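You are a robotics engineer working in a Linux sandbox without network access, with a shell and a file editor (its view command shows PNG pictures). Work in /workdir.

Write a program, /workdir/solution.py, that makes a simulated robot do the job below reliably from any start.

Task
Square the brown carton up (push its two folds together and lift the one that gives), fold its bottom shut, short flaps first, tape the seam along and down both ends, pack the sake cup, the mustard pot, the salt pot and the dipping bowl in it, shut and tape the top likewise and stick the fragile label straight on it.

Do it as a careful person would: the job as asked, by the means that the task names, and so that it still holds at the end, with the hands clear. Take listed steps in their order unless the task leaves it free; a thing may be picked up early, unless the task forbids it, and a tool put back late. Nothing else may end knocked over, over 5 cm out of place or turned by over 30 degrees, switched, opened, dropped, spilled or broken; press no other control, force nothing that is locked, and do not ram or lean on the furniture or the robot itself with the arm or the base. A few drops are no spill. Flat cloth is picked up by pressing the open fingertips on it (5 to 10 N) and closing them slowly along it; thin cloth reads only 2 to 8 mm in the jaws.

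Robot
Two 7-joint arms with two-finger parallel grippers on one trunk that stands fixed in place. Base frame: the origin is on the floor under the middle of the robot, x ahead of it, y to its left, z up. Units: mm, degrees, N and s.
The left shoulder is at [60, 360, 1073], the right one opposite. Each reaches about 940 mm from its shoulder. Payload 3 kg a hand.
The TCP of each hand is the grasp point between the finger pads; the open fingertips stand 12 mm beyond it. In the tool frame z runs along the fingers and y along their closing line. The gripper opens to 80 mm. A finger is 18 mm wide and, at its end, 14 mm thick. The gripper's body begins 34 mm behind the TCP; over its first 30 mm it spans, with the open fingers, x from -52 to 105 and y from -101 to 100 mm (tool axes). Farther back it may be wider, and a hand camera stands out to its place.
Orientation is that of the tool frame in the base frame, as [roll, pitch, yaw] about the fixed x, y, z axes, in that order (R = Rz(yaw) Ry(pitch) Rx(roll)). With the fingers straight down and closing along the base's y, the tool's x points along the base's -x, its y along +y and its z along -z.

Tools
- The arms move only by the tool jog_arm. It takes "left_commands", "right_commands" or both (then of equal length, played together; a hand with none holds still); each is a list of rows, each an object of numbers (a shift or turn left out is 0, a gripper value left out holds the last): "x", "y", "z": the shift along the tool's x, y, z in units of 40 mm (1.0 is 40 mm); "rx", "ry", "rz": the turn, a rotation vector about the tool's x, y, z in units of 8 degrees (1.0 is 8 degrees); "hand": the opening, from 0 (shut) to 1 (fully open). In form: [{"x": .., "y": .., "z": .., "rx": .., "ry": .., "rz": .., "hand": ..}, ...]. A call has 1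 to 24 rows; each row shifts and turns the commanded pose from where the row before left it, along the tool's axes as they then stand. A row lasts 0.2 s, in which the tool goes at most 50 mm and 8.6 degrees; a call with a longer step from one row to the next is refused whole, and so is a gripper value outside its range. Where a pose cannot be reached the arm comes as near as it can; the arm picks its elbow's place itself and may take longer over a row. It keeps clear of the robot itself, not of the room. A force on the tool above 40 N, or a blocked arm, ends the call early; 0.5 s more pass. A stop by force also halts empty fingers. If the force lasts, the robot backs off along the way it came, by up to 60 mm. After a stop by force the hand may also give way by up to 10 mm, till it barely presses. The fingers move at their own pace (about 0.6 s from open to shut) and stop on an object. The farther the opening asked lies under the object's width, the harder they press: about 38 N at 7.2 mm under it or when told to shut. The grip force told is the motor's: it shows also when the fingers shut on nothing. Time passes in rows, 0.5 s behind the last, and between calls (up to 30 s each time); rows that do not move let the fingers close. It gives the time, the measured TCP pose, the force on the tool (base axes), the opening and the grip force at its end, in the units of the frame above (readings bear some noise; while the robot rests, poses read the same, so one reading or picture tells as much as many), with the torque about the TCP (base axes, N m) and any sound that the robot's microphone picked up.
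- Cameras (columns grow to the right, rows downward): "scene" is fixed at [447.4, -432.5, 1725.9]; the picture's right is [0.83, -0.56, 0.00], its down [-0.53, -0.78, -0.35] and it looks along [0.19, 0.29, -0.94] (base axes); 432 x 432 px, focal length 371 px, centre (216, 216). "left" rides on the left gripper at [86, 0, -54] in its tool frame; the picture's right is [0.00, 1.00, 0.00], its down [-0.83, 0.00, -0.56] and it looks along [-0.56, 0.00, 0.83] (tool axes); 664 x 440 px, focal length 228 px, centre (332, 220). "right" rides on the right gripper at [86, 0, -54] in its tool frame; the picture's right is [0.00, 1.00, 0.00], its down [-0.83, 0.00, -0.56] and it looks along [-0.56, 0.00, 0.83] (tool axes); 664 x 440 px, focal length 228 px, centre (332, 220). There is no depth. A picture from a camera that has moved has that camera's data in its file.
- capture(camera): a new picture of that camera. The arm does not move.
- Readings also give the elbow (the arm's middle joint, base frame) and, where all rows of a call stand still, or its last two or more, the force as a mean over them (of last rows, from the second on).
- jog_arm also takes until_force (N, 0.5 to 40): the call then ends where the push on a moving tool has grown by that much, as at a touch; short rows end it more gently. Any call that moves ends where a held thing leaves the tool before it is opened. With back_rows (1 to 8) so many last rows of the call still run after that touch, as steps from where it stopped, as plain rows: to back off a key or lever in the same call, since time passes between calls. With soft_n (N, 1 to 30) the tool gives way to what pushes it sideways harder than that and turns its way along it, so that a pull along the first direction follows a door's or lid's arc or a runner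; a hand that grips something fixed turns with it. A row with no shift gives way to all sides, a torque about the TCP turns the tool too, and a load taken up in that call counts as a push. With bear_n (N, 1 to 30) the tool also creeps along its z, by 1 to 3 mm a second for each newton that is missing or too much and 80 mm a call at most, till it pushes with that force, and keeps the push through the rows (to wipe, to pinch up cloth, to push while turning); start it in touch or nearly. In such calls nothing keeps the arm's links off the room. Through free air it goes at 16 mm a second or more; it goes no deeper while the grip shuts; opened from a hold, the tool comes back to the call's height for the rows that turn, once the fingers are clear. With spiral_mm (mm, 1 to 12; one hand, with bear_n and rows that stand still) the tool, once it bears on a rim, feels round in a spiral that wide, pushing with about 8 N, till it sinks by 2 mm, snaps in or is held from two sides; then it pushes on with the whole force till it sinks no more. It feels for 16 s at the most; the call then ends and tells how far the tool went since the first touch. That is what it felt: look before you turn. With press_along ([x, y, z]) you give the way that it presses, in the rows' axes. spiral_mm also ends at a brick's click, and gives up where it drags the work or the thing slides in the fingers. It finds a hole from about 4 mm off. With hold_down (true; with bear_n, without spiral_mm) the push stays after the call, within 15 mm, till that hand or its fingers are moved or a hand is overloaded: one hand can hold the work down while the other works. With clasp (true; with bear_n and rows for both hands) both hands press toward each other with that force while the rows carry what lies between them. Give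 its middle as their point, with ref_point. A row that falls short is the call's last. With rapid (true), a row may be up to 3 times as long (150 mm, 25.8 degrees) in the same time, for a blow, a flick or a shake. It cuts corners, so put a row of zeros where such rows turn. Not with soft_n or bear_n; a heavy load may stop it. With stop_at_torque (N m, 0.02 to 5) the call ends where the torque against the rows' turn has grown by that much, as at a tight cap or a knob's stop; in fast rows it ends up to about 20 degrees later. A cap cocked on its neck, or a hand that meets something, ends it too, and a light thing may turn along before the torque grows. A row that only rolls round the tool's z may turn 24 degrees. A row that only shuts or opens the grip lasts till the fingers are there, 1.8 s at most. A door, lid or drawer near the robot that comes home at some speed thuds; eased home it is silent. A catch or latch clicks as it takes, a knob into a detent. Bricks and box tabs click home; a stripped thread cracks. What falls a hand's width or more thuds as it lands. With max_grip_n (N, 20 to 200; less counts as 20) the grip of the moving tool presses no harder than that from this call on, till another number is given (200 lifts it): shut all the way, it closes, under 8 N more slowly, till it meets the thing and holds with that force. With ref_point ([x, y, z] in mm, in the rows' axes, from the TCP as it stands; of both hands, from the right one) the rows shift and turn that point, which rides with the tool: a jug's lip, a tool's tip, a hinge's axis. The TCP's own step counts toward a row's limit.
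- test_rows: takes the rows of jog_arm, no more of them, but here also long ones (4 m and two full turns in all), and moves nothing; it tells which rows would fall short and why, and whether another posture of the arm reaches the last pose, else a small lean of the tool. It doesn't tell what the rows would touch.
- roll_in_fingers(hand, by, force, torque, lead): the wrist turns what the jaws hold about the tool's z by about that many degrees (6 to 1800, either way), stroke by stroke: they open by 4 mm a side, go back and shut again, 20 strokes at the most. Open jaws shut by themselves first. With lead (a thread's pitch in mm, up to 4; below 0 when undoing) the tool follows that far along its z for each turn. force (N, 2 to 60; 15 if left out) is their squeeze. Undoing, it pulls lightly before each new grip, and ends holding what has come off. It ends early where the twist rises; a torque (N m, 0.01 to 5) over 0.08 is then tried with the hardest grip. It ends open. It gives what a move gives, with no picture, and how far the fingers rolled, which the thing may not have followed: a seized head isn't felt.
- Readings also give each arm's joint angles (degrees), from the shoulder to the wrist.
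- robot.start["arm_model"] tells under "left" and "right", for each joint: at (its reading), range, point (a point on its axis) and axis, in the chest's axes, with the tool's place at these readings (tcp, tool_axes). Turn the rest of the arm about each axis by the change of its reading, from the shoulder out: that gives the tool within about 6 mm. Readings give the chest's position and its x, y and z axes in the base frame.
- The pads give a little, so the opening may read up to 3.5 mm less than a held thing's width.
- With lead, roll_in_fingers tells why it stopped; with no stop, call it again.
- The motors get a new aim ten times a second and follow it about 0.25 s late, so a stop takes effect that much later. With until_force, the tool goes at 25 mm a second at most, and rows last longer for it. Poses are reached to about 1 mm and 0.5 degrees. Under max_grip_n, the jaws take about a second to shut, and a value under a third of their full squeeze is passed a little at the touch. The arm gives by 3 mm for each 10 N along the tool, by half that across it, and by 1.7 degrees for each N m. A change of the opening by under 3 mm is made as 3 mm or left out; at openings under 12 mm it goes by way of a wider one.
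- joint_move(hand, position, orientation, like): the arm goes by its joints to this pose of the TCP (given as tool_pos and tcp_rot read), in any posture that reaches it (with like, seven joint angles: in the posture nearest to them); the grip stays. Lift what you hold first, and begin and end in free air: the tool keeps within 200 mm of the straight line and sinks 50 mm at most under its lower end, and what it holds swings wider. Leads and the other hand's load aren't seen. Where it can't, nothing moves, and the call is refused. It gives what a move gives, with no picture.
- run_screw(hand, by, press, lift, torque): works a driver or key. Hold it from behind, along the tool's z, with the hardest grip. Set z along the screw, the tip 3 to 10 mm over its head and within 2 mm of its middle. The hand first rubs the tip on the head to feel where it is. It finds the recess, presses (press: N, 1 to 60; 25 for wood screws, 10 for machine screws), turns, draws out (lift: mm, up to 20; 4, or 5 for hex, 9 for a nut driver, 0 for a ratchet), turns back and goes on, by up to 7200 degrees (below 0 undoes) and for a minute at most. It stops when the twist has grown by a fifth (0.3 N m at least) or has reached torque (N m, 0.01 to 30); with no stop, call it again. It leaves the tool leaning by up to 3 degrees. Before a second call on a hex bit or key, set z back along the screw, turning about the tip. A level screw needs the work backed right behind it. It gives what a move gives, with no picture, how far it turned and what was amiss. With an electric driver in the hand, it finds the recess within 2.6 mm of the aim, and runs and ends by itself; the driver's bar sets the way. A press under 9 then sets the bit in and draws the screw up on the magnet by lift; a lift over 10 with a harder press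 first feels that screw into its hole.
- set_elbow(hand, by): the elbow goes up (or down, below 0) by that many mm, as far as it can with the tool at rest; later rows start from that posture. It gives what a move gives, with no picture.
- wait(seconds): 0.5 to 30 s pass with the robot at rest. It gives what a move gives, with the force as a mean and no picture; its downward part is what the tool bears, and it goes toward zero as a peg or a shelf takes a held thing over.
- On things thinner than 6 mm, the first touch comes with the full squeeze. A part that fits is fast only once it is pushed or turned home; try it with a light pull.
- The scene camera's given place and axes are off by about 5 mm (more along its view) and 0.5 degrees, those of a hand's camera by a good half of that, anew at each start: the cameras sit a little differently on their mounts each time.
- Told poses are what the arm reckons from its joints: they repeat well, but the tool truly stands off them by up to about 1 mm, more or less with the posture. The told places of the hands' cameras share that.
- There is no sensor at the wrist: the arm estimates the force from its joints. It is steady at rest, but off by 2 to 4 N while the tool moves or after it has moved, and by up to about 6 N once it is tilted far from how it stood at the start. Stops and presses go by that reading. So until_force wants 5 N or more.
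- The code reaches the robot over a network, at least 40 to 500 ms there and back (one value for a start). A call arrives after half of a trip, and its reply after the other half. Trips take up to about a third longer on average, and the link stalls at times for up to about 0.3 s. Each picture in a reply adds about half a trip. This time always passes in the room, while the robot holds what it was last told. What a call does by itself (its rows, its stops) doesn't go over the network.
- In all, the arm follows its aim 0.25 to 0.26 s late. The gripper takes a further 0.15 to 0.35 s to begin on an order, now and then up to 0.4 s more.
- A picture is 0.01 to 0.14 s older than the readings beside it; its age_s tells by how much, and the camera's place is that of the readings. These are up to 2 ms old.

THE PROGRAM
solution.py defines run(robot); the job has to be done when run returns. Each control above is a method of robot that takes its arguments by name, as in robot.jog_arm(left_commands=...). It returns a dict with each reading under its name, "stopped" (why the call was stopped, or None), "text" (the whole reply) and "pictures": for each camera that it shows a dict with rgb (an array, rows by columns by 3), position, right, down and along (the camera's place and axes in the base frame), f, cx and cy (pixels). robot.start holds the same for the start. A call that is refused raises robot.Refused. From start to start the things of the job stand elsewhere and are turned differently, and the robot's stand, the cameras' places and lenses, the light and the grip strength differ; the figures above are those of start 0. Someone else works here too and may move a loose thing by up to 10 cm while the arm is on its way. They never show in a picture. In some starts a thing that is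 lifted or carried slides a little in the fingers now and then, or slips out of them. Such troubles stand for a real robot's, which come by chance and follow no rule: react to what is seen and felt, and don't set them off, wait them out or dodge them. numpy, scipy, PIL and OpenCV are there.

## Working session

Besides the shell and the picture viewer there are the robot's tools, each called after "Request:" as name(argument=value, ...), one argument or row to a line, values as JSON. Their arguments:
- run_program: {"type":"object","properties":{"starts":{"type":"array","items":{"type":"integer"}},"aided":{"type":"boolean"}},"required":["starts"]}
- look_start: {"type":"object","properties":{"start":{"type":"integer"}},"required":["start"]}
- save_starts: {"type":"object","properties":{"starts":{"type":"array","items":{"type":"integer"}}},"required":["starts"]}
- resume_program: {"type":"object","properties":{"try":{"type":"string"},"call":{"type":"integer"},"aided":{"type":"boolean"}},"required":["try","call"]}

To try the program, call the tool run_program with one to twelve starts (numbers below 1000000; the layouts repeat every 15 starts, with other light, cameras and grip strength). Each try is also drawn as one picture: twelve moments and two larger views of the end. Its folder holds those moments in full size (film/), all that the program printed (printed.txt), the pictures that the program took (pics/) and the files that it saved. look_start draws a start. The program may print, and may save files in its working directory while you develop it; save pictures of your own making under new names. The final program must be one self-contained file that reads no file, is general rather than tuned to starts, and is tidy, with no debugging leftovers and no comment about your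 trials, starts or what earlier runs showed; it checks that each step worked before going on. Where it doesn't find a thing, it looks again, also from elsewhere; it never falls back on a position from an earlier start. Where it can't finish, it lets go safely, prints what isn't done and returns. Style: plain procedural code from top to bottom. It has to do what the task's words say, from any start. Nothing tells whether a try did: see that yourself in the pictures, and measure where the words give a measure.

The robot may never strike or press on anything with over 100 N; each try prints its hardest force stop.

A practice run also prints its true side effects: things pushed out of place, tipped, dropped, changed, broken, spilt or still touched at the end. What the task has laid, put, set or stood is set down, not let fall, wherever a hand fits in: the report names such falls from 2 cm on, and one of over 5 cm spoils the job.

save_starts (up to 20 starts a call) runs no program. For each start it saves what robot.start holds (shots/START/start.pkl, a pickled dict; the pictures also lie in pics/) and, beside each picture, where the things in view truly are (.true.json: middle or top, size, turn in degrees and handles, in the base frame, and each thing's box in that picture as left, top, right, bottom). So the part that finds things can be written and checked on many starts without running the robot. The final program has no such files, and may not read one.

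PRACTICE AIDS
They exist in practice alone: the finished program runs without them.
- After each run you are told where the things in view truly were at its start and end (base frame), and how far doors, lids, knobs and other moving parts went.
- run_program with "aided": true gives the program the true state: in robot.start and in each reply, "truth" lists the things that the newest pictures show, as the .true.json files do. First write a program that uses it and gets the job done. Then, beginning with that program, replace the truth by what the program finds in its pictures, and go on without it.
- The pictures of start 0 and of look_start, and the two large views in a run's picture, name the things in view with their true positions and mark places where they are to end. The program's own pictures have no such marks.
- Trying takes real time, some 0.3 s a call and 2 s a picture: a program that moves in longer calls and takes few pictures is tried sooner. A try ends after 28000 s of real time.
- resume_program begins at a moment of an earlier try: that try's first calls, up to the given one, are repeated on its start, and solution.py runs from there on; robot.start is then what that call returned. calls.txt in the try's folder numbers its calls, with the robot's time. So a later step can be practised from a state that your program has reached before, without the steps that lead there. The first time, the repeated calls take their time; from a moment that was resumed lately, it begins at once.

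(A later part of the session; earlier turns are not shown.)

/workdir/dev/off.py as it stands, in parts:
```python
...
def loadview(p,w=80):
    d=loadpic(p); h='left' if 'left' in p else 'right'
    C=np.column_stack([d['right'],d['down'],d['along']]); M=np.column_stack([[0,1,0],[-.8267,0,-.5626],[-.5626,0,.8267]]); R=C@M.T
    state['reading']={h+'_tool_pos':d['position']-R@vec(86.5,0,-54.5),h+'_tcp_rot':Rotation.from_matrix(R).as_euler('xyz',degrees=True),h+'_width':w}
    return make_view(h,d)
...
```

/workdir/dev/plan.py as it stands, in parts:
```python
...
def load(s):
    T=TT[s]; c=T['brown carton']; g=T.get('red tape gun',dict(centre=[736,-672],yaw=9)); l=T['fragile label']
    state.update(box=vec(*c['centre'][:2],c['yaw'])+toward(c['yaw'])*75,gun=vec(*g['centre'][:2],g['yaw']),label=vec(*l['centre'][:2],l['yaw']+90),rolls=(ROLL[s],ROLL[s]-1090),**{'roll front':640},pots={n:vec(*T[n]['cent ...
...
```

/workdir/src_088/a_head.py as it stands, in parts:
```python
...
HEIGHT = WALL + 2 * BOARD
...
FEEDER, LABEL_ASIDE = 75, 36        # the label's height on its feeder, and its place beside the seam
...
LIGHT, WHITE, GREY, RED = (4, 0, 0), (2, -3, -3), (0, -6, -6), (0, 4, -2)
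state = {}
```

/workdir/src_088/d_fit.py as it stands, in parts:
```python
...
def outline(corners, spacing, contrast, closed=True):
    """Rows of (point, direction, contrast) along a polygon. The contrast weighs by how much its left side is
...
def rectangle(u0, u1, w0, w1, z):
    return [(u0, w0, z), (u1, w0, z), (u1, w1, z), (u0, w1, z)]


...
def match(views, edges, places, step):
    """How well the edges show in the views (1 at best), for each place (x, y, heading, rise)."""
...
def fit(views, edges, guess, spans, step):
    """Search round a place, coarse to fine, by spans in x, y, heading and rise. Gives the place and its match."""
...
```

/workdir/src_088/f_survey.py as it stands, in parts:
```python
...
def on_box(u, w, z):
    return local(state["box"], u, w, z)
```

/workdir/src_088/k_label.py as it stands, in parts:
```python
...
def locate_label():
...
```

View /workdir/v/a.png

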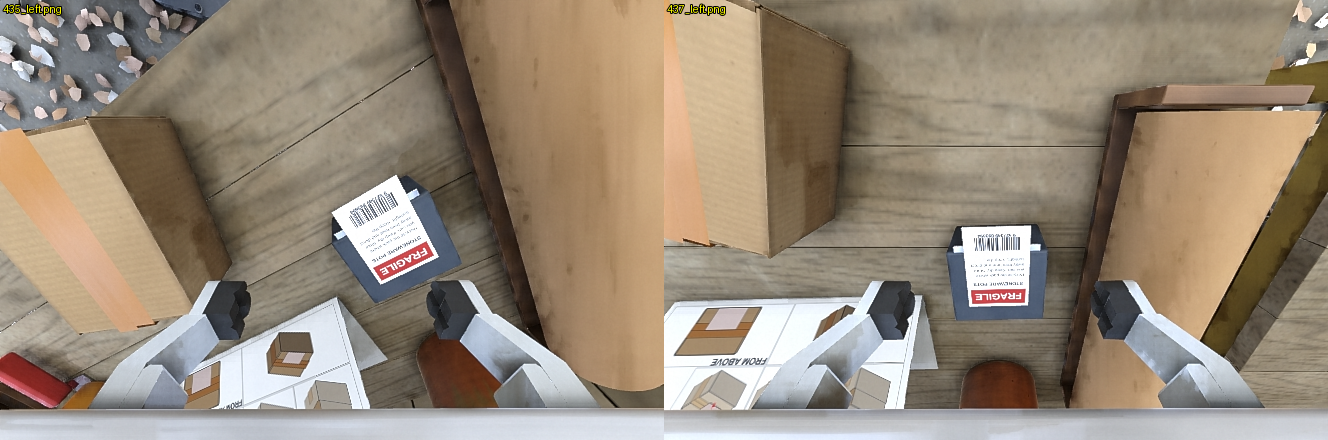

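```bash
cd /workdir; cat src/k_label.py; grep -n "def find_label" -A40 src/e_find.py; cat dev/off.py
```

```text
# ---------------------------------------------------------------- the label

def label_pinch(point, heading, style, opening=None):
    """The left hand's pose with its fingertips at point, one over the other, pointing down toward heading. The style
    gives the camera's side (1 is left) and how far the wrist is swung to the right in the plane of the pads."""
    side, swing = style
    R = turn(toward(heading + 90), -50) @ tilted(heading + 90 * side)
    return point - R[:, 2] * 12, turn(R[:, 1], side * swing) @ R, opening


def locate_label():
    for x, heading in ((720, 150), (660, 180)):
        view = look_from("left", on_table((x, state["label"][1]), 300), tilted(heading, 10))
        place = find_label([view], state["label"], (110, 110, 30))
        if place is not None:
            state["label"] = place
            return place
    raise RuntimeError("the label can't be seen on its feeder")


def peel_label(bite):
    """Pinch that much of the label's free end in a style that keeps clear of the paper roll, lift it off and tell the style."""
    def room(style):
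        pose = label_pinch(local(place, -66, 0, FEEDER + 3), place[2], style, 36)
        return min(8, *gap_to(hand_balls("left", pose), fixtures()[3:]))

    place = locate_label()
    style = max(((1, 0), (1, 10), (-1, 0), (-1, 10), (-1, 20), (-1, 28)), key=room)
    travel("left", drawn_in("left", (local(place, -110, 0, 240), tilted(place[2] + 90 * style[0]), 36)), 240)
    unwind("left")   # turned first and tilted after, the wrist doesn't flip over
    travel("left", label_pinch(local(place, -72, 0, FEEDER + 12), place[2], style, 36), 240)
    move(left=[label_pinch(local(place, u, 0, FEEDER + z), place[2], style) for u, z in ((-66, 3), (bite - 61, 3), (bite - 57, 8))], mm=5)
    shut("left", 20)
    move(left=label_pinch(local(place, -90, 0, 150), place[2], style), mm=4)
    move(left=label_pinch(local(place, -110, 0, 240), place[2], style), mm=15)
    return style


def lay_label(style):
    """Touch the carton with the label's far edge and lower the rest about it. The glue clings to the fingers,
    so the right hand holds the label down while they draw off."""
    heading = state["box"][2]
    arc = [label_pinch(on_box(57 - 100 * cos(a), LABEL_ASIDE, HEIGHT + 100 * sin(a)), heading, style)
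           for a in np.linspace(55, 15 + 0.3 * style[1], 5)]
    press = tips_at(on_box(46, LABEL_ASIDE, HEIGHT - 3), tilted(heading - 70, -35), 12, edge=9)
    move(left=shifted(arc[0], Z * 40), mm=20)
    move(left=arc[0], mm=8)
    move(left=arc[1:], mm=4)
    travel("right", shifted(press, toward(heading - 70) * 120 + Z * 70), 260)
    move(right=shifted(press, Z * 14), mm=15)
    move(right=press, mm=3)
    let_go("left", 13)
    move(left=shifted(aim("left"), Z * 14 - toward(heading) * 30), mm=3)
    move(left=shifted(aim("left"), Z * 60 - toward(heading) * 30, 80), mm=8)
    move(right=shifted(press, toward(heading - 70) * 20 + Z * 70), mm=10)


def label_on_box():
    return find_label(look_from_stations(state["box"]), (*on_box(0, LABEL_ASIDE, 0)[:2], state["box"][2]), (40, 40, 30), HEIGHT)


def stick_label():
    stand_aside("right")
    for bite in (16, 18, 20, 17):
        try:
            lay_label(peel_label(bite))
        except Slip:
            move(left=lifted(aim("left"), 80, 36), mm=8)
        place = label_on_box()
        if place is not None:
            break
    require(place is not None, "the label didn't get onto the carton")
    dabs = [tips_at(local(place, u, w, HEIGHT + z), tilted(place[2] + 180), 24)
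            for w, direction in ((-8, 1), (8, -1)) for u in np.linspace(48, -48, 7)[::direction] for z in (7, -3, -3, -3, 7)]
    travel("right", shifted(dabs[0], Z * 25), 200)
    move(right=dabs, mm=5)
    move(right=shifted(dabs[-1], Z * 80), mm=20)
    place = label_on_box()
    require(place is not None and abs(place[2] - state["box"][2]) < 5, "the label isn't straight")


28:def find_label(views, guess, spans, height=FEEDER):
29-    """The label's middle and the heading from its free end to its red band."""
30-    edges = np.vstack([outline(rectangle(-57, 57, -38, 38, height), 19, WHITE), outline(rectangle(25, 52, -33, 33, height), 19, RED)])
31-    place, score = fit(views, edges, guess, spans, 8)
32-    return place[:3] if score > 0.52 else None
33-
34-
35-def pot_of_colour(shade):
36-    miss, name = min((np.linalg.norm((shade - colour) / (0.17, 0.25)), name) for name, (_, _, colour) in POTS.items())
37-    return name if miss < 1 else None
38-
39-
40-def find_pot(views, name, guess, spans):
41-    """A pot is a dark mouth in a rim of its own colour."""
42-    height, mouth, _ = POTS[name]
43-    edges, rim = outline(circle(0, 0, height, mouth), 99, DARK), vec(*circle(0, 0, height, mouth + 2.5))
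44-    places = vec(*[(guess[0] + dx, guess[1] + dy, 0, 0) for dx in np.arange(-spans[0], spans[0] + 1, 4)
45-                   for dy in np.arange(-spans[1], spans[1] + 1, 4)])
46-    scores = match(views, [edges[::2]] * len(views), places, 4)
47-    for _ in range(8):
48-        peak = places[scores.argmax()]
49-        scores[np.linalg.norm(places - peak, axis=1) < 25] = -1
50-        place, score = fit(views, edges, peak, (6, 6), 2)
51-        shade = np.vstack([sample(view, rim + on_table(place)) for view in views])
52-        shade = shade[shade[:, 3] > 0.99]
53-        if score > 0.55 and len(shade) and pot_of_colour(np.median(shade[:, 1:3], 0)) == name:
54-            return place[:3]
55-    return None
56-
57-
58-def pot_edges(view, name, place, mouth, lean):
59-    """The sleeve's edges, the outline and the mouth of a pot at about this place that leans toward the heading mouth."""
60-    (height, radius, glaze), R, sight = POTS[name], turn(toward(mouth + 90), lean), unit(view["eye"] - on_table(place))
61-    profile = (-8.5, 26), (8.5, 26), (height / 2, radius), (height / 2, radius + 2.5), (-height / 2, 11), (7 - height / 2, 20)
62-    rings = [vec(*circle(0, 0, *ring)) @ R.T + Z * 27 for ring in profile]
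63-    sleeve = np.vstack([outline(rings[0], 99, LIGHT), outline(rings[1], 99, (0, *10 * unit(vec(*glaze) - SLEEVE)))])
64-    edges = [sleeve[np.cross(sleeve[:, 3:6], R[:, 2]) @ sight > 0.2], silhouette(view, place, np.vstack(rings), 8, ANY)]
65-    return np.vstack(edges + [outline(rings[2], 99, DARK)] * int(R[:, 2] @ sight > 0.4))
66-
67-
68-def find_fallen_pot(views, name, solids):
import sys,glob,json,pickle,re,os
from PIL import Image
G=globals()
for f in sorted(glob.glob('/workdir/src/[a-y]_*.py')): exec(compile(open(f).read(),f,'exec'),G)
state.update(table=740,mount={}); state['roll front']=640
np.set_printoptions(precision=2,suppress=True,linewidth=170)
def loadpic(p):
    d=json.load(open(p[:-4]+'.json')); d['rgb']=np.array(Image.open(p).convert('RGB')); return d
def loadview(p,w=80):
    d=loadpic(p); h='left' if 'left' in p else 'right'
    C=np.column_stack([d['right'],d['down'],d['along']]); M=np.column_stack([[0,1,0],[-.8267,0,-.5626],[-.5626,0,.8267]]); R=C@M.T
    state['reading']={h+'_tool_pos':d['position']-R@vec(86.5,0,-54.5),h+'_tcp_rot':Rotation.from_matrix(R).as_euler('xyz',degrees=True),h+'_width':w}
    return make_view(h,d)
def save(im,n='a'): Image.fromarray(im).save(f'/workdir/v/{n}.png')
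import vis
def CV(v): return dict(v,position=v['eye'],right=v['axes'][:,0],down=v['axes'][:,1],along=v['axes'][:,2])
def layouts(): return pickle.load(open('/workdir/dev/lay.pkl','rb'))
```

```bash
cd /workdir; cat src/d_fit.py; cat src/c_camera.py
```

```text
# ---------------------------------------------------------------- fitting outlines to pictures

def shades(view, blur):
    """Per pixel: how light, how red and how yellow it is (all as logarithms), and whether it is clear."""
    if ("shades", blur) not in view:
        red, green, blue = np.log(cv2.GaussianBlur(view["rgb"].astype(np.float32), (0, 0), blur) + 20).transpose(2, 0, 1)
        view["shades", blur] = np.dstack([(red + green + blue) / 3, red - green, green - blue, view["clear"]])
    return view["shades", blur]


def sample(view, points, blur=0.7):
    pixels = np.clip(project(view, points), -9, 9999).astype(np.float32)
    values = cv2.remap(shades(view, blur), pixels.reshape(len(pixels), -1, 2), None, cv2.INTER_LINEAR)
    return values.reshape(*points.shape[:-1], 4)


def outline(corners, spacing, contrast, closed=True):
    """Rows of (point, direction, contrast) along a polygon. The contrast weighs by how much its left side is
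    lighter, redder and yellower than its right side; zeros stand for any difference."""
    corners, rows = vec(*corners), []
    for a, b in list(zip(corners, np.roll(corners, -1, 0)))[:None if closed else -1]:
        count = max(1, round(np.linalg.norm(b - a) / spacing))
        rows += [(*a + (b - a) * (k + 0.5) / count, *unit(b - a), *contrast) for k in range(count)]
    return vec(*rows)


def rectangle(u0, u1, w0, w1, z):
    return [(u0, w0, z), (u1, w0, z), (u1, w1, z), (u0, w1, z)]


def circle(u, w, z, radius):
    return [vec(u, w, z) + toward(angle) * radius / cos(9) for angle in range(0, 360, 18)]


def silhouette(view, place, corners, spacing, contrast):
    """The outline that a convex body at about this place shows to a camera."""
    pixels = project(view, vec(*[local(place, *corner) for corner in corners])).astype(np.float32)
    return outline(vec(*corners)[cv2.convexHull(pixels, clockwise=True, returnPoints=False).ravel()], spacing, contrast)


def match(views, edges, places, step):
    """How well the edges show in the views (1 at best), for each place (x, y, heading, rise)."""
    R = Rotation.from_euler("z", places[:, 2:3], degrees=True).as_matrix().transpose(0, 2, 1).astype(np.float32)
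    origins = (places[:, None, [0, 1, 3]] + Z * state["table"]).astype(np.float32)
    total = seen = 0
    for view, rows in zip(views, edges):
        points = origins + rows[:, :3].astype(np.float32) @ R
        left = np.cross(view["eye"].astype(np.float32) - points, rows[:, 3:6].astype(np.float32) @ R)
        left *= max(1.6, 0.7 * step) / np.sqrt((left * left).sum(-1, keepdims=True))
        inner, outer = (sample(view, points + side * left, 0.7 if step < 5 else 1.5) for side in (1, -1))
        change, clear = (inner - outer)[..., :3], inner[..., 3] * outer[..., 3] > 0.99
        strength = np.where(rows[:, 6:].any(1), (change * rows[:, 6:]).sum(-1), abs(change) @ vec(4, 8, 6))
        total, seen = total + (strength / np.hypot(strength, 1) * clear).sum(1), seen + clear.sum(1)
    return total / np.maximum(seen, 0.7 * np.sqrt(len(views)) * np.mean([len(rows) for rows in edges]))


def fit(views, edges, guess, spans, step):
    """Search round a place, coarse to fine, by spans in x, y, heading and rise. Gives the place and its match."""
    edges = edges if isinstance(edges, list) else [edges] * len(views)
    best, spans = np.r_[guess, 0, 0][:4], np.r_[spans, 0, 0][:4]
    per_mm = vec(1, 1, np.degrees(1 / max(np.hypot(*rows[:, :2].T).mean() for rows in edges)), 1)
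    while True:
        ranges = [np.arange(-n, n + 1) for n in np.ceil(spans / per_mm / step - 1e-6)]
        places = best + vec(*itertools.product(*ranges)) * per_mm * step
        scores = np.concatenate([match(views, edges, places[k:k + 2000], step) for k in range(0, len(places), 2000)])
        best = places[scores.argmax()]
        if step < 0.4:
            return best, scores.max()
        spans, step = (spans > 0) * per_mm * step, step / 2


# ---------------------------------------------------------------- cameras

def seated(picture, mount):
    """A camera's place and axes (right, down, along as columns), corrected by how it sits on its mount."""
    R = np.column_stack([picture["right"], picture["down"], picture["along"]])
    return picture["position"] + R @ mount[:3], R @ Rotation.from_rotvec(mount[3:], degrees=True).as_matrix()


def project(view, points):
    seen = (points - view["eye"]) @ view["axes"]
    depth = np.maximum(seen[..., 2:], 1e-3)
    return seen[..., :2] / depth * view["f"] + (view["cx"] - 0.5, view["cy"] - 0.5)


def sight_lines(view, pixels):
    """Unit vectors through pixels, in the camera's own axes."""
    lines = np.column_stack([(pixels - (view["cx"] - 0.5, view["cy"] - 0.5)) / view["f"], np.ones(len(pixels))])
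    return lines / np.linalg.norm(lines, axis=1, keepdims=True)


def hide(view, corners):
    """Mark what lies behind a convex body as not seen."""
    outline = cv2.convexHull(np.clip(project(view, corners), -5000, 5000).astype(np.int32))
    cv2.fillConvexPoly(view["clear"], outline, 0)


def make_view(hand, picture):
    view = dict(picture, hand=hand, clear=np.ones(picture["rgb"].shape[:2], np.uint8))
    view["eye"], view["axes"] = seated(picture, state["mount"].get(hand, np.zeros(6)))
    (tcp, R, _), gap, spare = measured(hand), width(hand) / 2, 2 if hand in state["mount"] else 9
    for side in (-1, 1):
        finger = [(x * (half + spare), side * (gap + y), z) for x in (-1, 1)
                  for half, thick, z in ((9, 15, 12 + spare), (12, 30, -40)) for y in (-spare, thick + spare)]
        hide(view, tcp + vec(*finger) @ R.T)
    hide(view, tcp + vec(*itertools.product((-30, 20), (-104, 104), (-34 + spare, -60))) @ R.T)
    return view


def look(hand):
    return make_view(hand, call("capture", camera=hand)["pictures"][hand])


def calibrate(views):
    """Find how both hand cameras sit on their mounts from features that several pictures share."""
    sift, pairs = cv2.SIFT_create(1500, contrastThreshold=0.008), []
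    features = [sift.detectAndCompute(cv2.cvtColor(view["rgb"], cv2.COLOR_RGB2GRAY), view["clear"]) for view in views]
    for i, j in itertools.combinations(range(len(views)), 2):
        matches = [best for best, second in cv2.BFMatcher().knnMatch(features[i][1], features[j][1], k=2)
                   if best.distance < 0.8 * second.distance]
        if matches:
            pairs.append((i, sight_lines(views[i], vec(*[features[i][0][m.queryIdx].pt for m in matches]) - 0.25),
                          j, sight_lines(views[j], vec(*[features[j][0][m.trainIdx].pt for m in matches]) - 0.25)))

    def crossings(mounts):
        """For each match, by how many pixels the sight lines miss each other, and at what height."""
        cameras = [seated(view, mounts.reshape(2, 6)[HANDS.index(view["hand"])]) for view in views]
        misses, heights = [], []
        for i, a, j, b in pairs:
            a, b, base = a @ cameras[i][1].T, b @ cameras[j][1].T, cameras[j][0] - cameras[i][0]
            normal = np.cross(a, b)
            size = np.linalg.norm(normal, axis=1) + 1e-9
            far_a, far_b = ((np.cross(base, line) * normal).sum(1) / size ** 2 for line in (b, a))
            misses.append(normal @ base / size / np.clip(np.hypot(far_a, far_b), 300, 2000) * views[i]["f"])
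            heights.append(cameras[i][0][2] + far_a * a[:, 2])
        return np.concatenate(misses), np.concatenate(heights)

    mounts, spread = np.zeros(12), np.tile([3, 3, 5, 0.3, 0.3, 0.3], 2)
    for slack in (4, 1.2, 0.4):
        good = abs(crossings(mounts)[0]) < 4 * slack
        mounts = least_squares(lambda m: np.r_[crossings(m)[0][good], 0.3 * m / spread], mounts,
                               loss="cauchy", f_scale=slack, x_scale=spread).x
    require(good.sum() > 150, "the hand cameras' pictures share too little to calibrate them")
    state["mount"] = dict(zip(HANDS, mounts.reshape(2, 6)))
    for view in views:
        view["eye"], view["axes"] = seated(view, state["mount"][view["hand"]])
    return crossings(mounts)[1][good]
```

```bash
cd /workdir; sed -n 1,28p src/e_find.py; grep -n "WHITE\|RED\b\|^LIGHT\|^DARK" src/*.py | head -20; grep -n "label" src/f_survey.py src/y_run.py; ls runs | tail -40 | tr '\n' ' '; ls runs/088_start60; cat dev/harness* 2>/dev/null | head -80
```

```text
# ---------------------------------------------------------------- finding things

def find_flat(views, guess, spans, rise):
    """The flat carton's middle and the heading from its left fold to its right one."""
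    half = [(-181, 0, 6), (-181, -50, 6), (-177.5, -52, 7), (-177.5, -123, 7), (-33, -123, 12), (-28, -127, 13),
            (178, -127, 12), (178, -52, 12), (181.5, -50, 11), (181.5, 0, 11)]
    corners = half + [(u, -w, z) for u, w, z in half[-2:0:-1]]
    place = fit(views, outline(corners, 70, CARD), guess, spans, 10)[0]
    place, score = fit(views, outline(corners, 15, CARD), place, (6, 6, 2, rise), 3)
    return place if score > 0.4 else None


def find_gun(views, guess, spans, side=1):
    """The gun's middle and the heading of its nose. Side is 1 where its red hub is up, -1 where its grey plate is,
    and 0 where it stands on its edge."""
    plate = [(u, w, 58) for u, w in ((-38, -24), (62, -24), (146, 42), (144, 53), (-38, 30))]
    rims = [[(36 + way * 53 * cos(a), way * 25, 57 + 53 * sin(a)) for a in range(0, 181, 18)] for way in (1, -1)]
    head = {1: outline(circle(36, 9.5, 54.5, 37), 99, RED), -1: outline(plate, 22, GREY),
            0: np.vstack([outline(rim, 99, CLAY, False) for rim in rims])}[side]
    w, middle = -17.25 * side, 29 if side else 19
    place = fit(views, np.vstack([head, outline(rectangle(-153, -28, w - 13, w + 13, middle + 6), 25, RED)]), guess, spans, 10)[0]
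    handle = [corner for z in (-13, 13) for corner in rectangle(-153.5, -28, w - 10.75, w + 10.75, middle + z)]
    edges = [np.vstack([head, silhouette(view, place, handle, 15, RED)]) for view in views]
    place, score = fit(views, edges, place, (4, 4, 4), 2)
    return place[:3] if score > (0.45 if side else 0.37) else None


def find_label(views, guess, spans, height=FEEDER):
src/a_head.py:40:LIGHT, WHITE, GREY, RED = (4, 0, 0), (2, -3, -3), (0, -6, -6), (0, 4, -2)
src/e_find.py:18:    head = {1: outline(circle(36, 9.5, 54.5, 37), 99, RED), -1: outline(plate, 22, GREY),
src/e_find.py:21:    place = fit(views, np.vstack([head, outline(rectangle(-153, -28, w - 13, w + 13, middle + 6), 25, RED)]), guess, spans, 10)[0]
src/e_find.py:23:    edges = [np.vstack([head, silhouette(view, place, handle, 15, RED)]) for view in views]
src/e_find.py:30:    edges = np.vstack([outline(rectangle(-57, 57, -38, 38, height), 19, WHITE), outline(rectangle(25, 52, -33, 33, height), 19, RED)])
src/f_survey.py:22:        state["label"] = find_label(views[2::2], (860, 180, 0), (110, 250, 45))
src/f_survey.py:24:        if all(place is not None for place in (state["gun"], state["label"], *state["pots"].values())):
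src/f_survey.py:25:            leftmost = max(state["label"][1] + 35, *(place[1] for place in state["pots"].values()))
src/y_run.py:51:         stick_label, return_gun]
src/y_run.py:66:    print("The carton is packed, taped and labelled.")
081_start7 081_start8 082_start1 082_start13 082_start14 082_start37 082_start4 082_start9 083_start14 084_start1 084_start13 084_start19 084_start3 084_start5 085_start45 085_start46 085_start47 085_start48 085_start49 085_start50 085_start52 085_start53 085_start55 085_start56 085_start58 085_start59 086_start47 087_start47 088_start60 088_start62 088_start64 088_start65 088_start66 088_start67 088_start69 088_start71 088_start72 088_start73 088_start74 088_start82 at_close_bottom.pkl
at_close_top.pkl
at_make_room.pkl
at_open_top.pkl
at_pack_pots.pkl
at_square_up.pkl
at_stand_up.pkl
at_stick_label.pkl
at_survey.pkl
at_tape_bottom.pkl
at_tape_top.pkl
calls.txt
dev.pkl
film
film.png
log.txt
pics
printed.txt
solution.py


# ================================================================ development harness
import pickle, base64, sys, traceback
D={'n':0,'T':{},'log':[],'views':[]}
def _truth():
    T=D['T']; seen=D.get('seen',()); s=''
    for n,t in sorted(T.items()):
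        if n not in seen: continue
        if n=='brown carton': s+=f" C{[int(a) for a in t['centre']]}/{t['yaw']:.0f}/{t['tilt']}".replace(', ',',')
        elif n.startswith('brown carton'):
            if 'now' in t and abs(t['now'])>1.5 and not ('bottom' in n and abs(t['now']-90)<1) and n[13:] not in('back wall','right wall'): s+=' '+''.join(w[0] for w in n.split()[2:4])+f"={t['now']:.0f}"
        elif 'centre' in t:
            k=(tuple(t['centre']),t.get('tilt'))
            if D.get('last',{}).get(n)!=k: s+=f" {n.split()[-1 if 'pot' not in n else 0][:4]}{[int(a) for a in t['centre']]}".replace(', ',',')+(f"/{t['yaw']:.0f}" if n not in POTS else '')+(f"t{t['tilt']}" if t.get('tilt') else '')
            D.setdefault('last',{})[n]=k
    return s
def _true_box():
    T=D['T']; c=T['brown carton']; yaw=(c['yaw']+135)%180-135
    for a,b in (('brown carton','brown carton back wall'),('brown carton left wall','brown carton right wall')):
        if a in D['seen2'] and b in D['seen2']: return vec(*(vec(*T[a]['centre'])+T[b]['centre'])[:2]/2,yaw)
def say(*a): D['log'].append(' '.join(str(x) for x in a)); open('log.txt','a').write(D['log'][-1]+'\n')
_call=call
def call(name,**kw):
    r=_call(name,**kw); D['n']+=1
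    tr=[t for t in r.get('truth',[]) or [] if isinstance(t,dict)]
    for t in tr: D['T'][t['name']]=t
    D['seen2']=set(D.get('seen',()))|{t['name'] for t in tr}; D['seen']={t['name'] for t in tr}
    f=sys._getframe(1)
    while f.f_code.co_name in ('move','<dictcomp>','move_one','move_both','travel','go','look','<listcomp>','shut','let_go'): f=f.f_back
    s=f"{D['n']} {f.f_code.co_name}:{f.f_lineno-f.f_code.co_firstlineno}"
    if name=='capture': s+=' cap '+kw['camera']
    else:
        for h in HANDS:
            if h+'_commands' in kw or name!='jog_arm': s+=f" {h[0].upper()}{np.round(force(h)).astype(int).tolist()}w{width(h):.0f}".replace(', ',',')
        s+=' '+' '.join(l[:130] for l in r['text'].split('\n') if not (l.startswith(('time_s','left_','right_','chest','stops so')) or 'joints allow' in l or 'picture' in l))
        D.setdefault('q',[]).append((D['n'],f.f_code.co_name,*[state['reading'][h+'_joint angles'] for h in HANDS],*[width(h) for h in HANDS]))
    for h in HANDS:
        p,R,_=measured(h); rel=None
        if state['reading'][h+'_grasp_force']>8:
            for t in tr:
                if 'carton' not in t['name'] and 'feeder' not in t['name'] and 'centre' in t and np.linalg.norm(t['centre']-p)<(25 if t['name'] in POTS else 70):
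                    rel=R.T@(t['centre']-p); old=D.get('rel'+h)
                    if old is not None and np.linalg.norm(rel-old)>2.2: s+=f" SLID {t['name']} {rel-old} stop"
        if rel is not None or state['reading'][h+'_grasp_force']<8: D['rel'+h]=rel
    say(s+_truth()); return r
_move=move
def move(left=None,right=None,**k):
    r=_move(left,right,**k)
    for h,w in zip(HANDS,(left,right)):
        e=measured(h)[0]-aim(h)[0]
        if w is not None and np.linalg.norm(e)>2.5: say(f"   OFF {h} {e}")
    return r
def _wrap(name):
    g=globals()[name]
    def w(*a,**k):
        r=g(*a,**k); s=f"   {name} {[x for x in a if isinstance(x,str)]} -> {r}"
        if name=='find_box' and 'brown carton' in D['T']: s+=f" true {_true_box()}"
        say(s.replace('array','').replace('np.float64','').replace('np.float32','')); return r
    globals()[name]=w
np.set_printoptions(precision=1,suppress=True,linewidth=200)
for _n in WATCH: _wrap(_n)
def run(robot):
    import time; say('t0',time.time())
    state.update(robot=robot,reading=robot.start,heard='',mount={}); state['taken at']={}; state['shifted']=[]
    state['aim']={h:measured(h) for h in HANDS}
    if SAVED: d=min((pickle.loads(base64.b64decode(x)) for x in SAVED),key=lambda d:sum(np.linalg.norm(d.get('now',d['aim'])[h][0]-measured(h)[0])*(1 if h=='right' or 'now' in d else .1) for h in HANDS)); say('picked',d['n']); D['n']=d.pop('n'); state.update(d)
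    names=[s.__name__ for s in STEPS]
    try:
        for n in (ONLY or names[names.index(FIRST or names[0]):names.index(LAST or names[-1])+1]):
            pickle.dump(dict({k:v for k,v in state.items() if k not in('robot','reading')},n=D['n'],now={h:measured(h) for h in HANDS}),open(f'at_{n}.pkl','wb'))
            say('==',n,D['n']); globals()[n]()
        pickle.dump(dict({k:v for k,v in state.items() if k not in('robot','reading')},n=D['n'],now={h:measured(h) for h in HANDS}),open(f'at_end.pkl','wb'))
        print('OK to',n,D['n'])
    except Exception as e:
        print('FAILED in',n,D['n'],repr(e)[:200]); say(' '.join(f'{f.name}:{f.lineno}' for f in traceback.extract_tb(e.__traceback__)))
        for c in ('left','right','scene'): call('capture',camera=c)
    pickle.dump(D,open('dev.pkl','wb'))
```

```bash
cd /workdir; grep -n "find_label\|locate_label" runs/088_start*/log.txt | cut -c1-200 | head -60; ls dev
```

```text
runs/088_start60/log.txt:18:   find_label [] -> [830.5  95.8   1.7]
runs/088_start60/log.txt:554:   find_label [] -> None
runs/088_start60/log.txt:557:   find_label [] -> None
runs/088_start60/log.txt:558:run:1787 stick_label:1628 peel_label:1589 locate_label:1580
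runs/088_start62/log.txt:18:   find_label [] -> [887.  214.5 -18.2]
runs/088_start62/log.txt:523:   find_label [] -> [885.5 214.  -18.2]
runs/088_start62/log.txt:546:   find_label [] -> [ 686.2 -141.9  -21. ]
runs/088_start62/log.txt:559:   find_label [] -> [ 686.7 -141.6  -20.7]
runs/088_start64/log.txt:18:   find_label [] -> [859.2 278.2   0.3]
runs/088_start64/log.txt:570:   find_label [] -> [859.2 278.2   0. ]
runs/088_start64/log.txt:596:   find_label [] -> [ 676.4 -139.7  -20.3]
runs/088_start64/log.txt:609:   find_label [] -> [ 675.9 -140.   -20.1]
runs/088_start65/log.txt:18:   find_label [] -> [895.2 219.2 -16.8]
runs/088_start65/log.txt:589:   find_label [] -> [896.  219.2 -16.8]
runs/088_start65/log.txt:611:   find_label [] -> [ 693.9 -148.5  -20.9]
runs/088_start65/log.txt:624:   find_label [] -> [ 694.7 -148.2  -20.9]
runs/088_start66/log.txt:18:   find_label [] -> [898.5 153.5 -16.5]
runs/088_start66/log.txt:570:   find_label [] -> [904.  151.2 -17.9]
runs/088_start66/log.txt:590:   find_label [] -> [ 681.1 -141.8  -19.5]
runs/088_start66/log.txt:603:   find_label [] -> [ 681.8 -141.6  -19.5]
runs/088_start67/log.txt:18:   find_label [] -> [866.8  55.2  -5.3]
runs/088_start67/log.txt:542:   find_label [] -> [865.8  55.2  -5.3]
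runs/088_start67/log.txt:563:   find_label [] -> [ 686.6 -145.8  -21.9]
runs/088_start67/log.txt:576:   find_label [] -> [ 687.1 -145.5  -22.1]
runs/088_start69/log.txt:18:   find_label [] -> [889.5 140.2   8.9]
runs/088_start69/log.txt:560:   find_label [] -> [887.5 139.8   8.7]
runs/088_start69/log.txt:581:   find_label [] -> [ 686.1 -144.6  -21.5]
runs/088_start69/log.txt:594:   find_label [] -> [ 686.9 -143.8  -21.8]
runs/088_start71/log.txt:18:   find_label [] -> [899.8  44.5  -0.6]
runs/088_start71/log.txt:525:   find_label [] -> [899.   44.5  -0.8]
runs/088_start71/log.txt:546:   find_label [] -> [ 693.4 -148.6  -20.3]
runs/088_start71/log.txt:559:   find_label [] -> [ 694.4 -147.3  -20.1]
runs/088_start72/log.txt:18:   find_label [] -> [874.  321.8 -29.6]
runs/088_start72/log.txt:577:   find_label [] -> [874.5 322.  -29.9]
runs/088_start72/log.txt:602:   find_label [] -> [ 693.2 -146.8  -19.9]
runs/088_start72/log.txt:615:   find_label [] -> [ 693.9 -146.6  -20.4]
runs/088_start73/log.txt:18:   find_label [] -> [863.  281.8   9.8]
runs/088_start73/log.txt:536:   find_label [] -> [863.8 281.2   9.2]
runs/088_start73/log.txt:558:   find_label [] -> [ 686.  -143.5  -20.9]
runs/088_start73/log.txt:571:   find_label [] -> [ 686.7 -142.7  -21.2]
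runs/088_start74/log.txt:18:   find_label [] -> [892.   89.5 -18.5]
runs/088_start74/log.txt:650:   find_label [] -> [890.8  89.  -18.2]
runs/088_start74/log.txt:672:   find_label [] -> [ 686.8 -145.1  -19.9]
runs/088_start74/log.txt:685:   find_label [] -> [ 687.  -144.8  -20.2]
runs/088_start82/log.txt:18:   find_label [] -> [866.8  55.8  -5.6]
runs/088_start82/log.txt:536:   find_label [] -> [867.   55.   -5.6]
runs/088_start82/log.txt:558:   find_label [] -> [ 688.6 -145.   -19.3]
runs/088_start82/log.txt:571:   find_label [] -> [ 690.6 -144.2  -19.9]
bs.py
build
col.py
cs.py
cs2.py
cs3.py
dg.py
dr.py
e1.py
e10.py
e11.py
e12.py
e13.py
e14.py
e15.py
e16.py
e17.py
e18.py
e19.py
e2.py
e20.py
e21.py
e22.py
e23.py
e24.py
e25.py
e26.py
e27.py
e28.py
e29.py
e3.py
e30.py
e31.py
e4.py
e5.py
e6.py
e7.py
e8.py
e9.py
ed.py
fp.py
fp2.py
fp3.py
fp4.py
fp5.py
gp.py
gp2.py
gp3.py
gs.py
harness.py
ib.py
jm.py
jq
k2.py
kin.py
last
lay.py
lb.py
lg
lib0.py
mh.py
mk
mont.py
mover.py
ob.py
off.py
ot.py
plan.py
pq.py
pq2.py
pq3.py
q6.py
q7.py
re1.py
re2.py
re3.py
re4.py
rs.py
s1.py
sh
sl.py
sl2.py
t.py
tail0.py
tip.py
tov.py
tp
truth.pkl
ug.py
vis.py
watch
x1.py
x2.py
x3.py
x_flip.py
x_gun.py
x_tip.py
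x_tip2.py
```

```bash
cd /workdir/dev; cat > lb2.py <<'EOF'
from off import *
import sys
def edges_for(c,h): return np.vstack([outline(rectangle(-57, 57, -38, 38, h), 19, c), outline(rectangle(25, 52, -33, 33, h), 19, RED)])
for run in sorted(glob.glob('/workdir/runs/088_*')+glob.glob('/workdir/runs/085_*')):
    if not os.path.exists(run+'/at_stick_label.pkl'): continue
    d=pickle.load(open(run+'/at_stick_label.pkl','rb')); state.update(d)
    caps=[int(l.split()[0]) for l in open(run+'/log.txt') if re.match(r'\d+ locate_label.* cap',l)]
    n=caps[0]
    p=glob.glob(f'{run}/pics/{n:03d}_left.png')
    if not p: print(run,'nopic',n); continue
    v=loadview(p[0]); s=os.path.basename(run)
    out=''
    for c in (WHITE,LIGHT,(3,-1.5,-1.5)):
        pl,sc=fit([v],edges_for(c,FEEDER),state['label'],(110,110,30),8)
        out+=f' | {sc:.2f} d{np.linalg.norm(pl[:2]-state["label"][:2]):.0f}'
    pl,sc=fit([v],edges_for(LIGHT,FEEDER),state['label'],(8,8,4),2)
    e=edges_for(WHITE,FEEDER)
    out+=f' || white {match([v],[e[:20]],pl[None],1)[0]:.2f} light {match([v],[edges_for(LIGHT,FEEDER)[:20]],pl[None],1)[0]:.2f} red {match([v],[e[20:]],pl[None],1)[0]:.2f}'
    print(s,out,flush=True)
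EOF
python lb2.py
```

```text
Traceback (most recent call last):
  File "/workdir/dev/lb2.py", line 8, in <module>
    n=caps[0]
      ~~~~^^^
IndexError: list index out of range
```

```bash
cd /workdir/dev; sed -n 548,558p ../runs/088_start60/log.txt | cut -c1-160; ls ../runs/088_start60/pics | tail -12 | tr '\n' ' '; grep -n "def look_from" -A10 ../src/*.py | head -50
```

```text
380 taped:5 R[1,0,1]w80  C[650,-248,792]/160/90 bt=90 ft=90 lt=90 lw=88 rt=90
   taped [] -> True
== stick_label 380
381 stand_aside:3 R[1,0,1]w80  C[650,-248,792]/160/90 bt=90 ft=90 lt=90 lw=88 rt=90
382 look_from:1 L[0,2,1]w80  C[650,-248,792]/160/90 bt=90 ft=90 lt=90 lw=88 rt=90
383 look_from:2 cap left C[650,-248,792]/160/90 bt=90 ft=90 lt=90 lw=88 rt=90
   find_label [] -> None
384 look_from:1 L[0,2,0]w80  C[650,-248,792]/160/90 bt=90 ft=90 lt=90 lw=88 rt=90
385 look_from:2 cap left C[650,-248,792]/160/90 bt=90 ft=90 lt=90 lw=88 rt=90
   find_label [] -> None
run:1787 stick_label:1628 peel_label:1589 locate_label:1580
431_right.json 431_right.png 435_left.json 435_left.png 437_left.json 437_left.png 438_left.json 438_left.png 439_right.json 439_right.png 440_scene.json 440_scene.png ../src/f_survey.py:38:def look_from_stations(place):
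../src/f_survey.py-39-    move(*[station(hand, place) for hand in HANDS])
../src/f_survey.py-40-    for hand in HANDS:
../src/f_survey.py-41-        unwind(hand)
../src/f_survey.py-42-    return [look(hand) for hand in HANDS]
../src/f_survey.py-43-
../src/f_survey.py-44-
../src/f_survey.py-45-def locate_box(base, short, long):
../src/f_survey.py-46-    """Look at the standing carton with both hands and note where it is."""
../src/f_survey.py-47-    for offset, spans, least in (((0, 0, 0), (16, 16, 7), 0.53), ((-40, 0, 0), (110, 110, 20), 0.45)):
../src/f_survey.py-48-        place, score = find_box(look_from_stations(state["box"] + offset), state["box"], spans, (base, short, long))
--
../src/g_pots.py:125:def look_from(hand, point, R):
../src/g_pots.py-126-    travel(hand, drawn_in(hand, eye_at(point, R)), 260)
../src/g_pots.py-127-    return look(hand)
../src/g_pots.py-128-
../src/g_pots.py-129-
../src/g_pots.py-130-def drag(point, shift, solids=()):
../src/g_pots.py-131-    """Press the right fingertips on a thing's top at point, and slide it over the table."""
../src/g_pots.py-132-    def room(pose):
../src/g_pots.py-133-        return min(min(reach_to_spare("right", end), *gap_to(hand_balls("right", end)[4:], [*fixtures(), *solids]), 15)
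../src/g_pots.py-134-                   for end in (pose, shifted(pose, shift)))
../src/g_pots.py-135-
```

```bash
cd /workdir/dev; cat >> off.py <<'EOF'

def captures(run):
    """[(log line, picture path)] for a run of the harness."""
    caps=[l for l in open(run+'/log.txt') if re.match(r'\d+ \S+ cap ',l)]
    pics=sorted(p for p in glob.glob(run+'/pics/*.png') if not os.path.basename(p).startswith('000'))
    assert len(pics)==len(caps),(len(pics),len(caps))
    return list(zip(caps,pics))
EOF
python - <<'EOF'
import re
s=open('lb2.py').read()
a=s.index("    caps=[int"); b=s.index("    v=loadview")
s=s[:a]+"    p=[p for l,p in captures(run) if int(l.split()[0])>d['n']]\n"+s[b:]
open('lb2.py','w').write(s)
EOF
python lb2.py
```

```text
085_start45  | 0.70 d0 | 0.81 d0 | 0.78 d0 || white 0.72 light 0.86 red 0.66
085_start46  | 0.70 d2 | 0.80 d2 | 0.76 d2 || white 0.75 light 0.89 red 0.55
085_start48  | 0.80 d0 | 0.87 d1 | 0.85 d0 || white 0.84 light 0.95 red 0.67
085_start49  | 0.69 d1 | 0.83 d1 | 0.79 d1 || white 0.71 light 0.90 red 0.65
085_start53  | 0.64 d1 | 0.77 d1 | 0.73 d1 || white 0.74 light 0.92 red 0.39
085_start55  | 0.79 d1 | 0.89 d1 | 0.86 d1 || white 0.82 light 0.95 red 0.47
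085_start56  | 0.58 d1 | 0.72 d1 | 0.68 d1 || white 0.65 light 0.85 red 0.39
085_start58  | 0.74 d1 | 0.85 d1 | 0.82 d1 || white 0.78 light 0.93 red 0.64
085_start59  | 0.73 d0 | 0.85 d1 | 0.81 d0 || white 0.74 light 0.92 red 0.56
088_start60  | 0.33 d4 | 0.81 d0 | 0.76 d0 || white 0.63 light 0.88 red 0.62
088_start62  | 0.60 d2 | 0.80 d1 | 0.74 d1 || white 0.55 light 0.85 red 0.67
088_start64  | 0.69 d0 | 0.83 d0 | 0.79 d0 || white 0.69 light 0.89 red 0.67
088_start65  | 0.70 d1 | 0.83 d1 | 0.78 d1 || white 0.69 light 0.87 red 0.60
088_start66  | 0.64 d5 | 0.80 d2 | 0.74 d2 || white 0.65 light 0.88 red 0.33
088_start67  | 0.80 d1 | 0.89 d0 | 0.87 d0 || white 0.84 light 0.96 red 0.45
088_start69  | 0.67 d4 | 0.80 d3 | 0.76 d3 || white 0.74 light 0.91 red 0.34
088_start71  | 0.60 d1 | 0.73 d1 | 0.70 d1 || white 0.68 light 0.86 red 0.41
088_start72  | 0.70 d1 | 0.80 d1 | 0.77 d1 || white 0.77 light 0.92 red 0.54
088_start73  | 0.68 d1 | 0.80 d1 | 0.76 d1 || white 0.70 light 0.88 red 0.63
088_start74  | 0.76 d1 | 0.86 d1 | 0.83 d1 || white 0.77 light 0.91 red 0.64
088_start82  | 0.69 d1 | 0.83 d1 | 0.78 d1 || white 0.70 light 0.89 red 0.56
```

```bash
cd /workdir/dev; sed -n 1,36p ../src/f_survey.py; cat > lb3.py <<'EOF'
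from off import *
import sys
def edges_for(c,h): return np.vstack([outline(rectangle(-57, 57, -38, 38, h), 19, c), outline(rectangle(25, 52, -33, 33, h), 19, RED)])
CS=(WHITE,LIGHT,(4,-2,-2))
for run in sorted(glob.glob('/workdir/runs/088_*')+glob.glob('/workdir/runs/085_*')):
    if not os.path.exists(run+'/at_return_gun.pkl'): continue
    d=pickle.load(open(run+'/at_return_gun.pkl','rb')); state.update(d)
    n0=pickle.load(open(run+'/at_stick_label.pkl','rb'))['n']
    C=captures(run)
    on=[p for l,p in C if n0<int(l.split()[0])<=d['n']][-2:]
    before=[p for l,p in C if int(l.split()[0])<=n0 and 'look_from_st' in l][-2:]
    out=''
    for ps in (on,before):
        vs=[loadview(p) for p in ps]; out+=' |'
        for c in CS:
            pl,sc=fit(vs,edges_for(c,HEIGHT),(*on_box(0, LABEL_ASIDE, 0)[:2], state["box"][2]),(40,40,30),8)
            out+=f' {sc:.2f}'
    vs=[loadview(p) for l,p in C[:6]]; out+=' | survey'
    for c in CS:
        pl,sc=fit(vs[2::2],edges_for(c,FEEDER),(860,180,0),(110,250,45),8)
        out+=f' {sc:.2f} d{np.linalg.norm(pl[:2]-state["label"][:2]):.0f}'
    print(os.path.basename(run),out,flush=True)
EOF
python lb3.py
```

```text
def survey():
    """Look at the bench from several sides, calibrate the hand cameras and find the things of the job."""
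    views = [make_view(hand, state["reading"]["pictures"][hand]) for hand in HANDS]
    stations = [((600, 180, 1100, 180, 12), (600, -350, 1100, 180, 12)),
                ((640, 90, 1040, 90, 10), (640, -260, 1040, 120, 10)),
                ((780, 160, 1060, 0, 30), (780, -380, 1060, 360, 30)),
                ((700, 250, 1010, 150, 30), (720, -480, 1010, 240, 30))]
    for offset in (vec(0, 0, 0), vec(-50, -60, 60)):
        for pair in stations:
            move(*[eye_at(station[:3] + offset, tilted(*station[3:])) for station in pair])
            views += [look(hand) for hand in HANDS]
        heights = calibrate(views)
        heights = heights[(heights > 550) & (heights < 900)]
        commonest = max(heights, key=lambda z: (abs(heights - z) < 3).sum())
        state["table"] = np.percentile(heights[abs(heights - commonest) < 16], 25)
        flat = find_flat(views[3::2], (740, -220, -90), (120, 300, 40), 12)
        if flat is None:
            continue
        state["table"] += flat[3]
        state["box"] = flat[:3]
        state["gun"] = find_gun(views[3::2], (820, -540, 5), (170, 250, 55))
        state["label"] = find_label(views[2::2], (860, 180, 0), (110, 250, 45))
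        state["pots"] = {name: find_pot(views[2:], name, (750, 100), (220, 400)) for name in POTS}
        if all(place is not None for place in (state["gun"], state["label"], *state["pots"].values())):
            leftmost = max(state["label"][1] + 35, *(place[1] for place in state["pots"].values()))
            state["rolls"], state["gun home"] = find_rolls(views, leftmost, state["gun"][1] - 50), state["gun"]
            state["roll front"] = find_roll_front(views[2::2])
            return
    raise RuntimeError("not all things of the job can be seen")


def station(hand, place):
    """A pose high beside the carton, from which the hand's camera sees it."""
    heading = 120 if hand == "left" else 240
    return drawn_in(hand, eye_at(on_table(place, 380) + toward(heading) * 280, tilted(heading, -8)))

085_start45  | 0.75 0.76 0.81 | 0.22 0.21 0.26 | survey 0.72 d1 0.81 d0 0.81 d0
085_start46  | 0.71 0.70 0.76 | 0.22 0.20 0.26 | survey 0.78 d2 0.86 d2 0.86 d2
085_start48  | 0.71 0.71 0.76 | 0.22 0.20 0.26 | survey 0.79 d1 0.85 d1 0.85 d1
085_start49  | 0.70 0.72 0.77 | 0.20 0.18 0.24 | survey 0.75 d1 0.85 d1 0.85 d1
085_start53  | 0.79 0.81 0.84 | 0.22 0.20 0.25 | survey 0.74 d0 0.86 d1 0.86 d1
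085_start55  | 0.78 0.78 0.82 | 0.23 0.22 0.26 | survey 0.77 d1 0.85 d1 0.85 d1
085_start56  | 0.73 0.75 0.79 | 0.22 0.19 0.24 | survey 0.68 d1 0.81 d1 0.80 d1
085_start58  | 0.71 0.73 0.78 | 0.21 0.19 0.24 | survey 0.76 d1 0.85 d1 0.85 d1
085_start59  | 0.79 0.81 0.84 | 0.23 0.22 0.28 | survey 0.79 d0 0.85 d0 0.85 d0
088_start62  | 0.67 0.68 0.74 | 0.20 0.19 0.24 | survey 0.69 d1 0.85 d2 0.84 d2
088_start64  | 0.65 0.67 0.72 | 0.17 0.16 0.21 | survey 0.74 d0 0.85 d0 0.85 d0
088_start65  | 0.65 0.64 0.70 | 0.21 0.19 0.24 | survey 0.75 d0 0.84 d0 0.85 d0
088_start66  | 0.71 0.71 0.76 | 0.23 0.21 0.26 | survey 0.34 d6 0.84 d5 0.84 d5
088_start67  | 0.75 0.77 0.81 | 0.23 0.21 0.27 | survey 0.80 d0 0.88 d1 0.88 d1
088_start69  | 0.77 0.74 0.81 | 0.23 0.21 0.27 | survey 0.73 d0 0.84 d0 0.84 d0
088_start71  | 0.74 0.76 0.80 | 0.23 0.21 0.27 | survey 0.73 d0 0.86 d0 0.85 d0
088_start72  | 0.71 0.72 0.77 | 0.22 0.21 0.26 | survey 0.76 d1 0.84 d1 0.84 d1
088_start73  | 0.72 0.74 0.78 | 0.21 0.20 0.25 | survey 0.73 d2 0.84 d2 0.84 d2
088_start74  | 0.77 0.75 0.81 | 0.22 0.21 0.26 | survey 0.75 d1 0.84 d1 0.84 d1
088_start82  | 0.70 0.72 0.77 | 0.23 0.20 0.26 | survey 0.71 d1 0.84 d1 0.83 d1
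```

```bash
cd /workdir/dev; cat > lb4.py <<'EOF'
from off import *
def edges_for(c,h): return np.vstack([outline(rectangle(-57, 57, -38, 38, h), 19, c), outline(rectangle(25, 52, -33, 33, h), 19, RED)])
CS=((2,-3,-3),LIGHT,(4,-1,-1))
for run in sorted(glob.glob('/workdir/runs/088_*')+glob.glob('/workdir/runs/085_*')+glob.glob('/workdir/runs/080_*')):
    if not os.path.exists(run+'/at_return_gun.pkl'): continue
    d=pickle.load(open(run+'/at_return_gun.pkl','rb')); state.update(d)
    n0=pickle.load(open(run+'/at_stick_label.pkl','rb'))['n']
    C=captures(run)
    on=[p for l,p in C if n0<int(l.split()[0])<=d['n']]
    out=''
    for ps in (on[-4:-2],on[-2:]):
        vs=[loadview(p) for p in ps]; out+=' |'
        r=[fit(vs,edges_for(c,HEIGHT),(*on_box(0, LABEL_ASIDE, 0)[:2], state["box"][2]),(40,40,30),8) for c in CS]
        for pl,sc in r: out+=f' {sc:.2f} ({np.linalg.norm(pl[:2]-r[0][0][:2]):.1f},{pl[2]-state["box"][2]:.1f})'
    print(os.path.basename(run),out,flush=True)
EOF
python lb4.py
```

```text
Traceback (most recent call last):
  File "/workdir/dev/lb4.py", line 8, in <module>
    C=captures(run)
  File "/workdir/dev/off.py", line 23, in captures
    assert len(pics)==len(caps),(len(pics),len(caps))
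           ^^^^^^^^^^^^^^^^^^^^
AssertionError: (0, 65)
```

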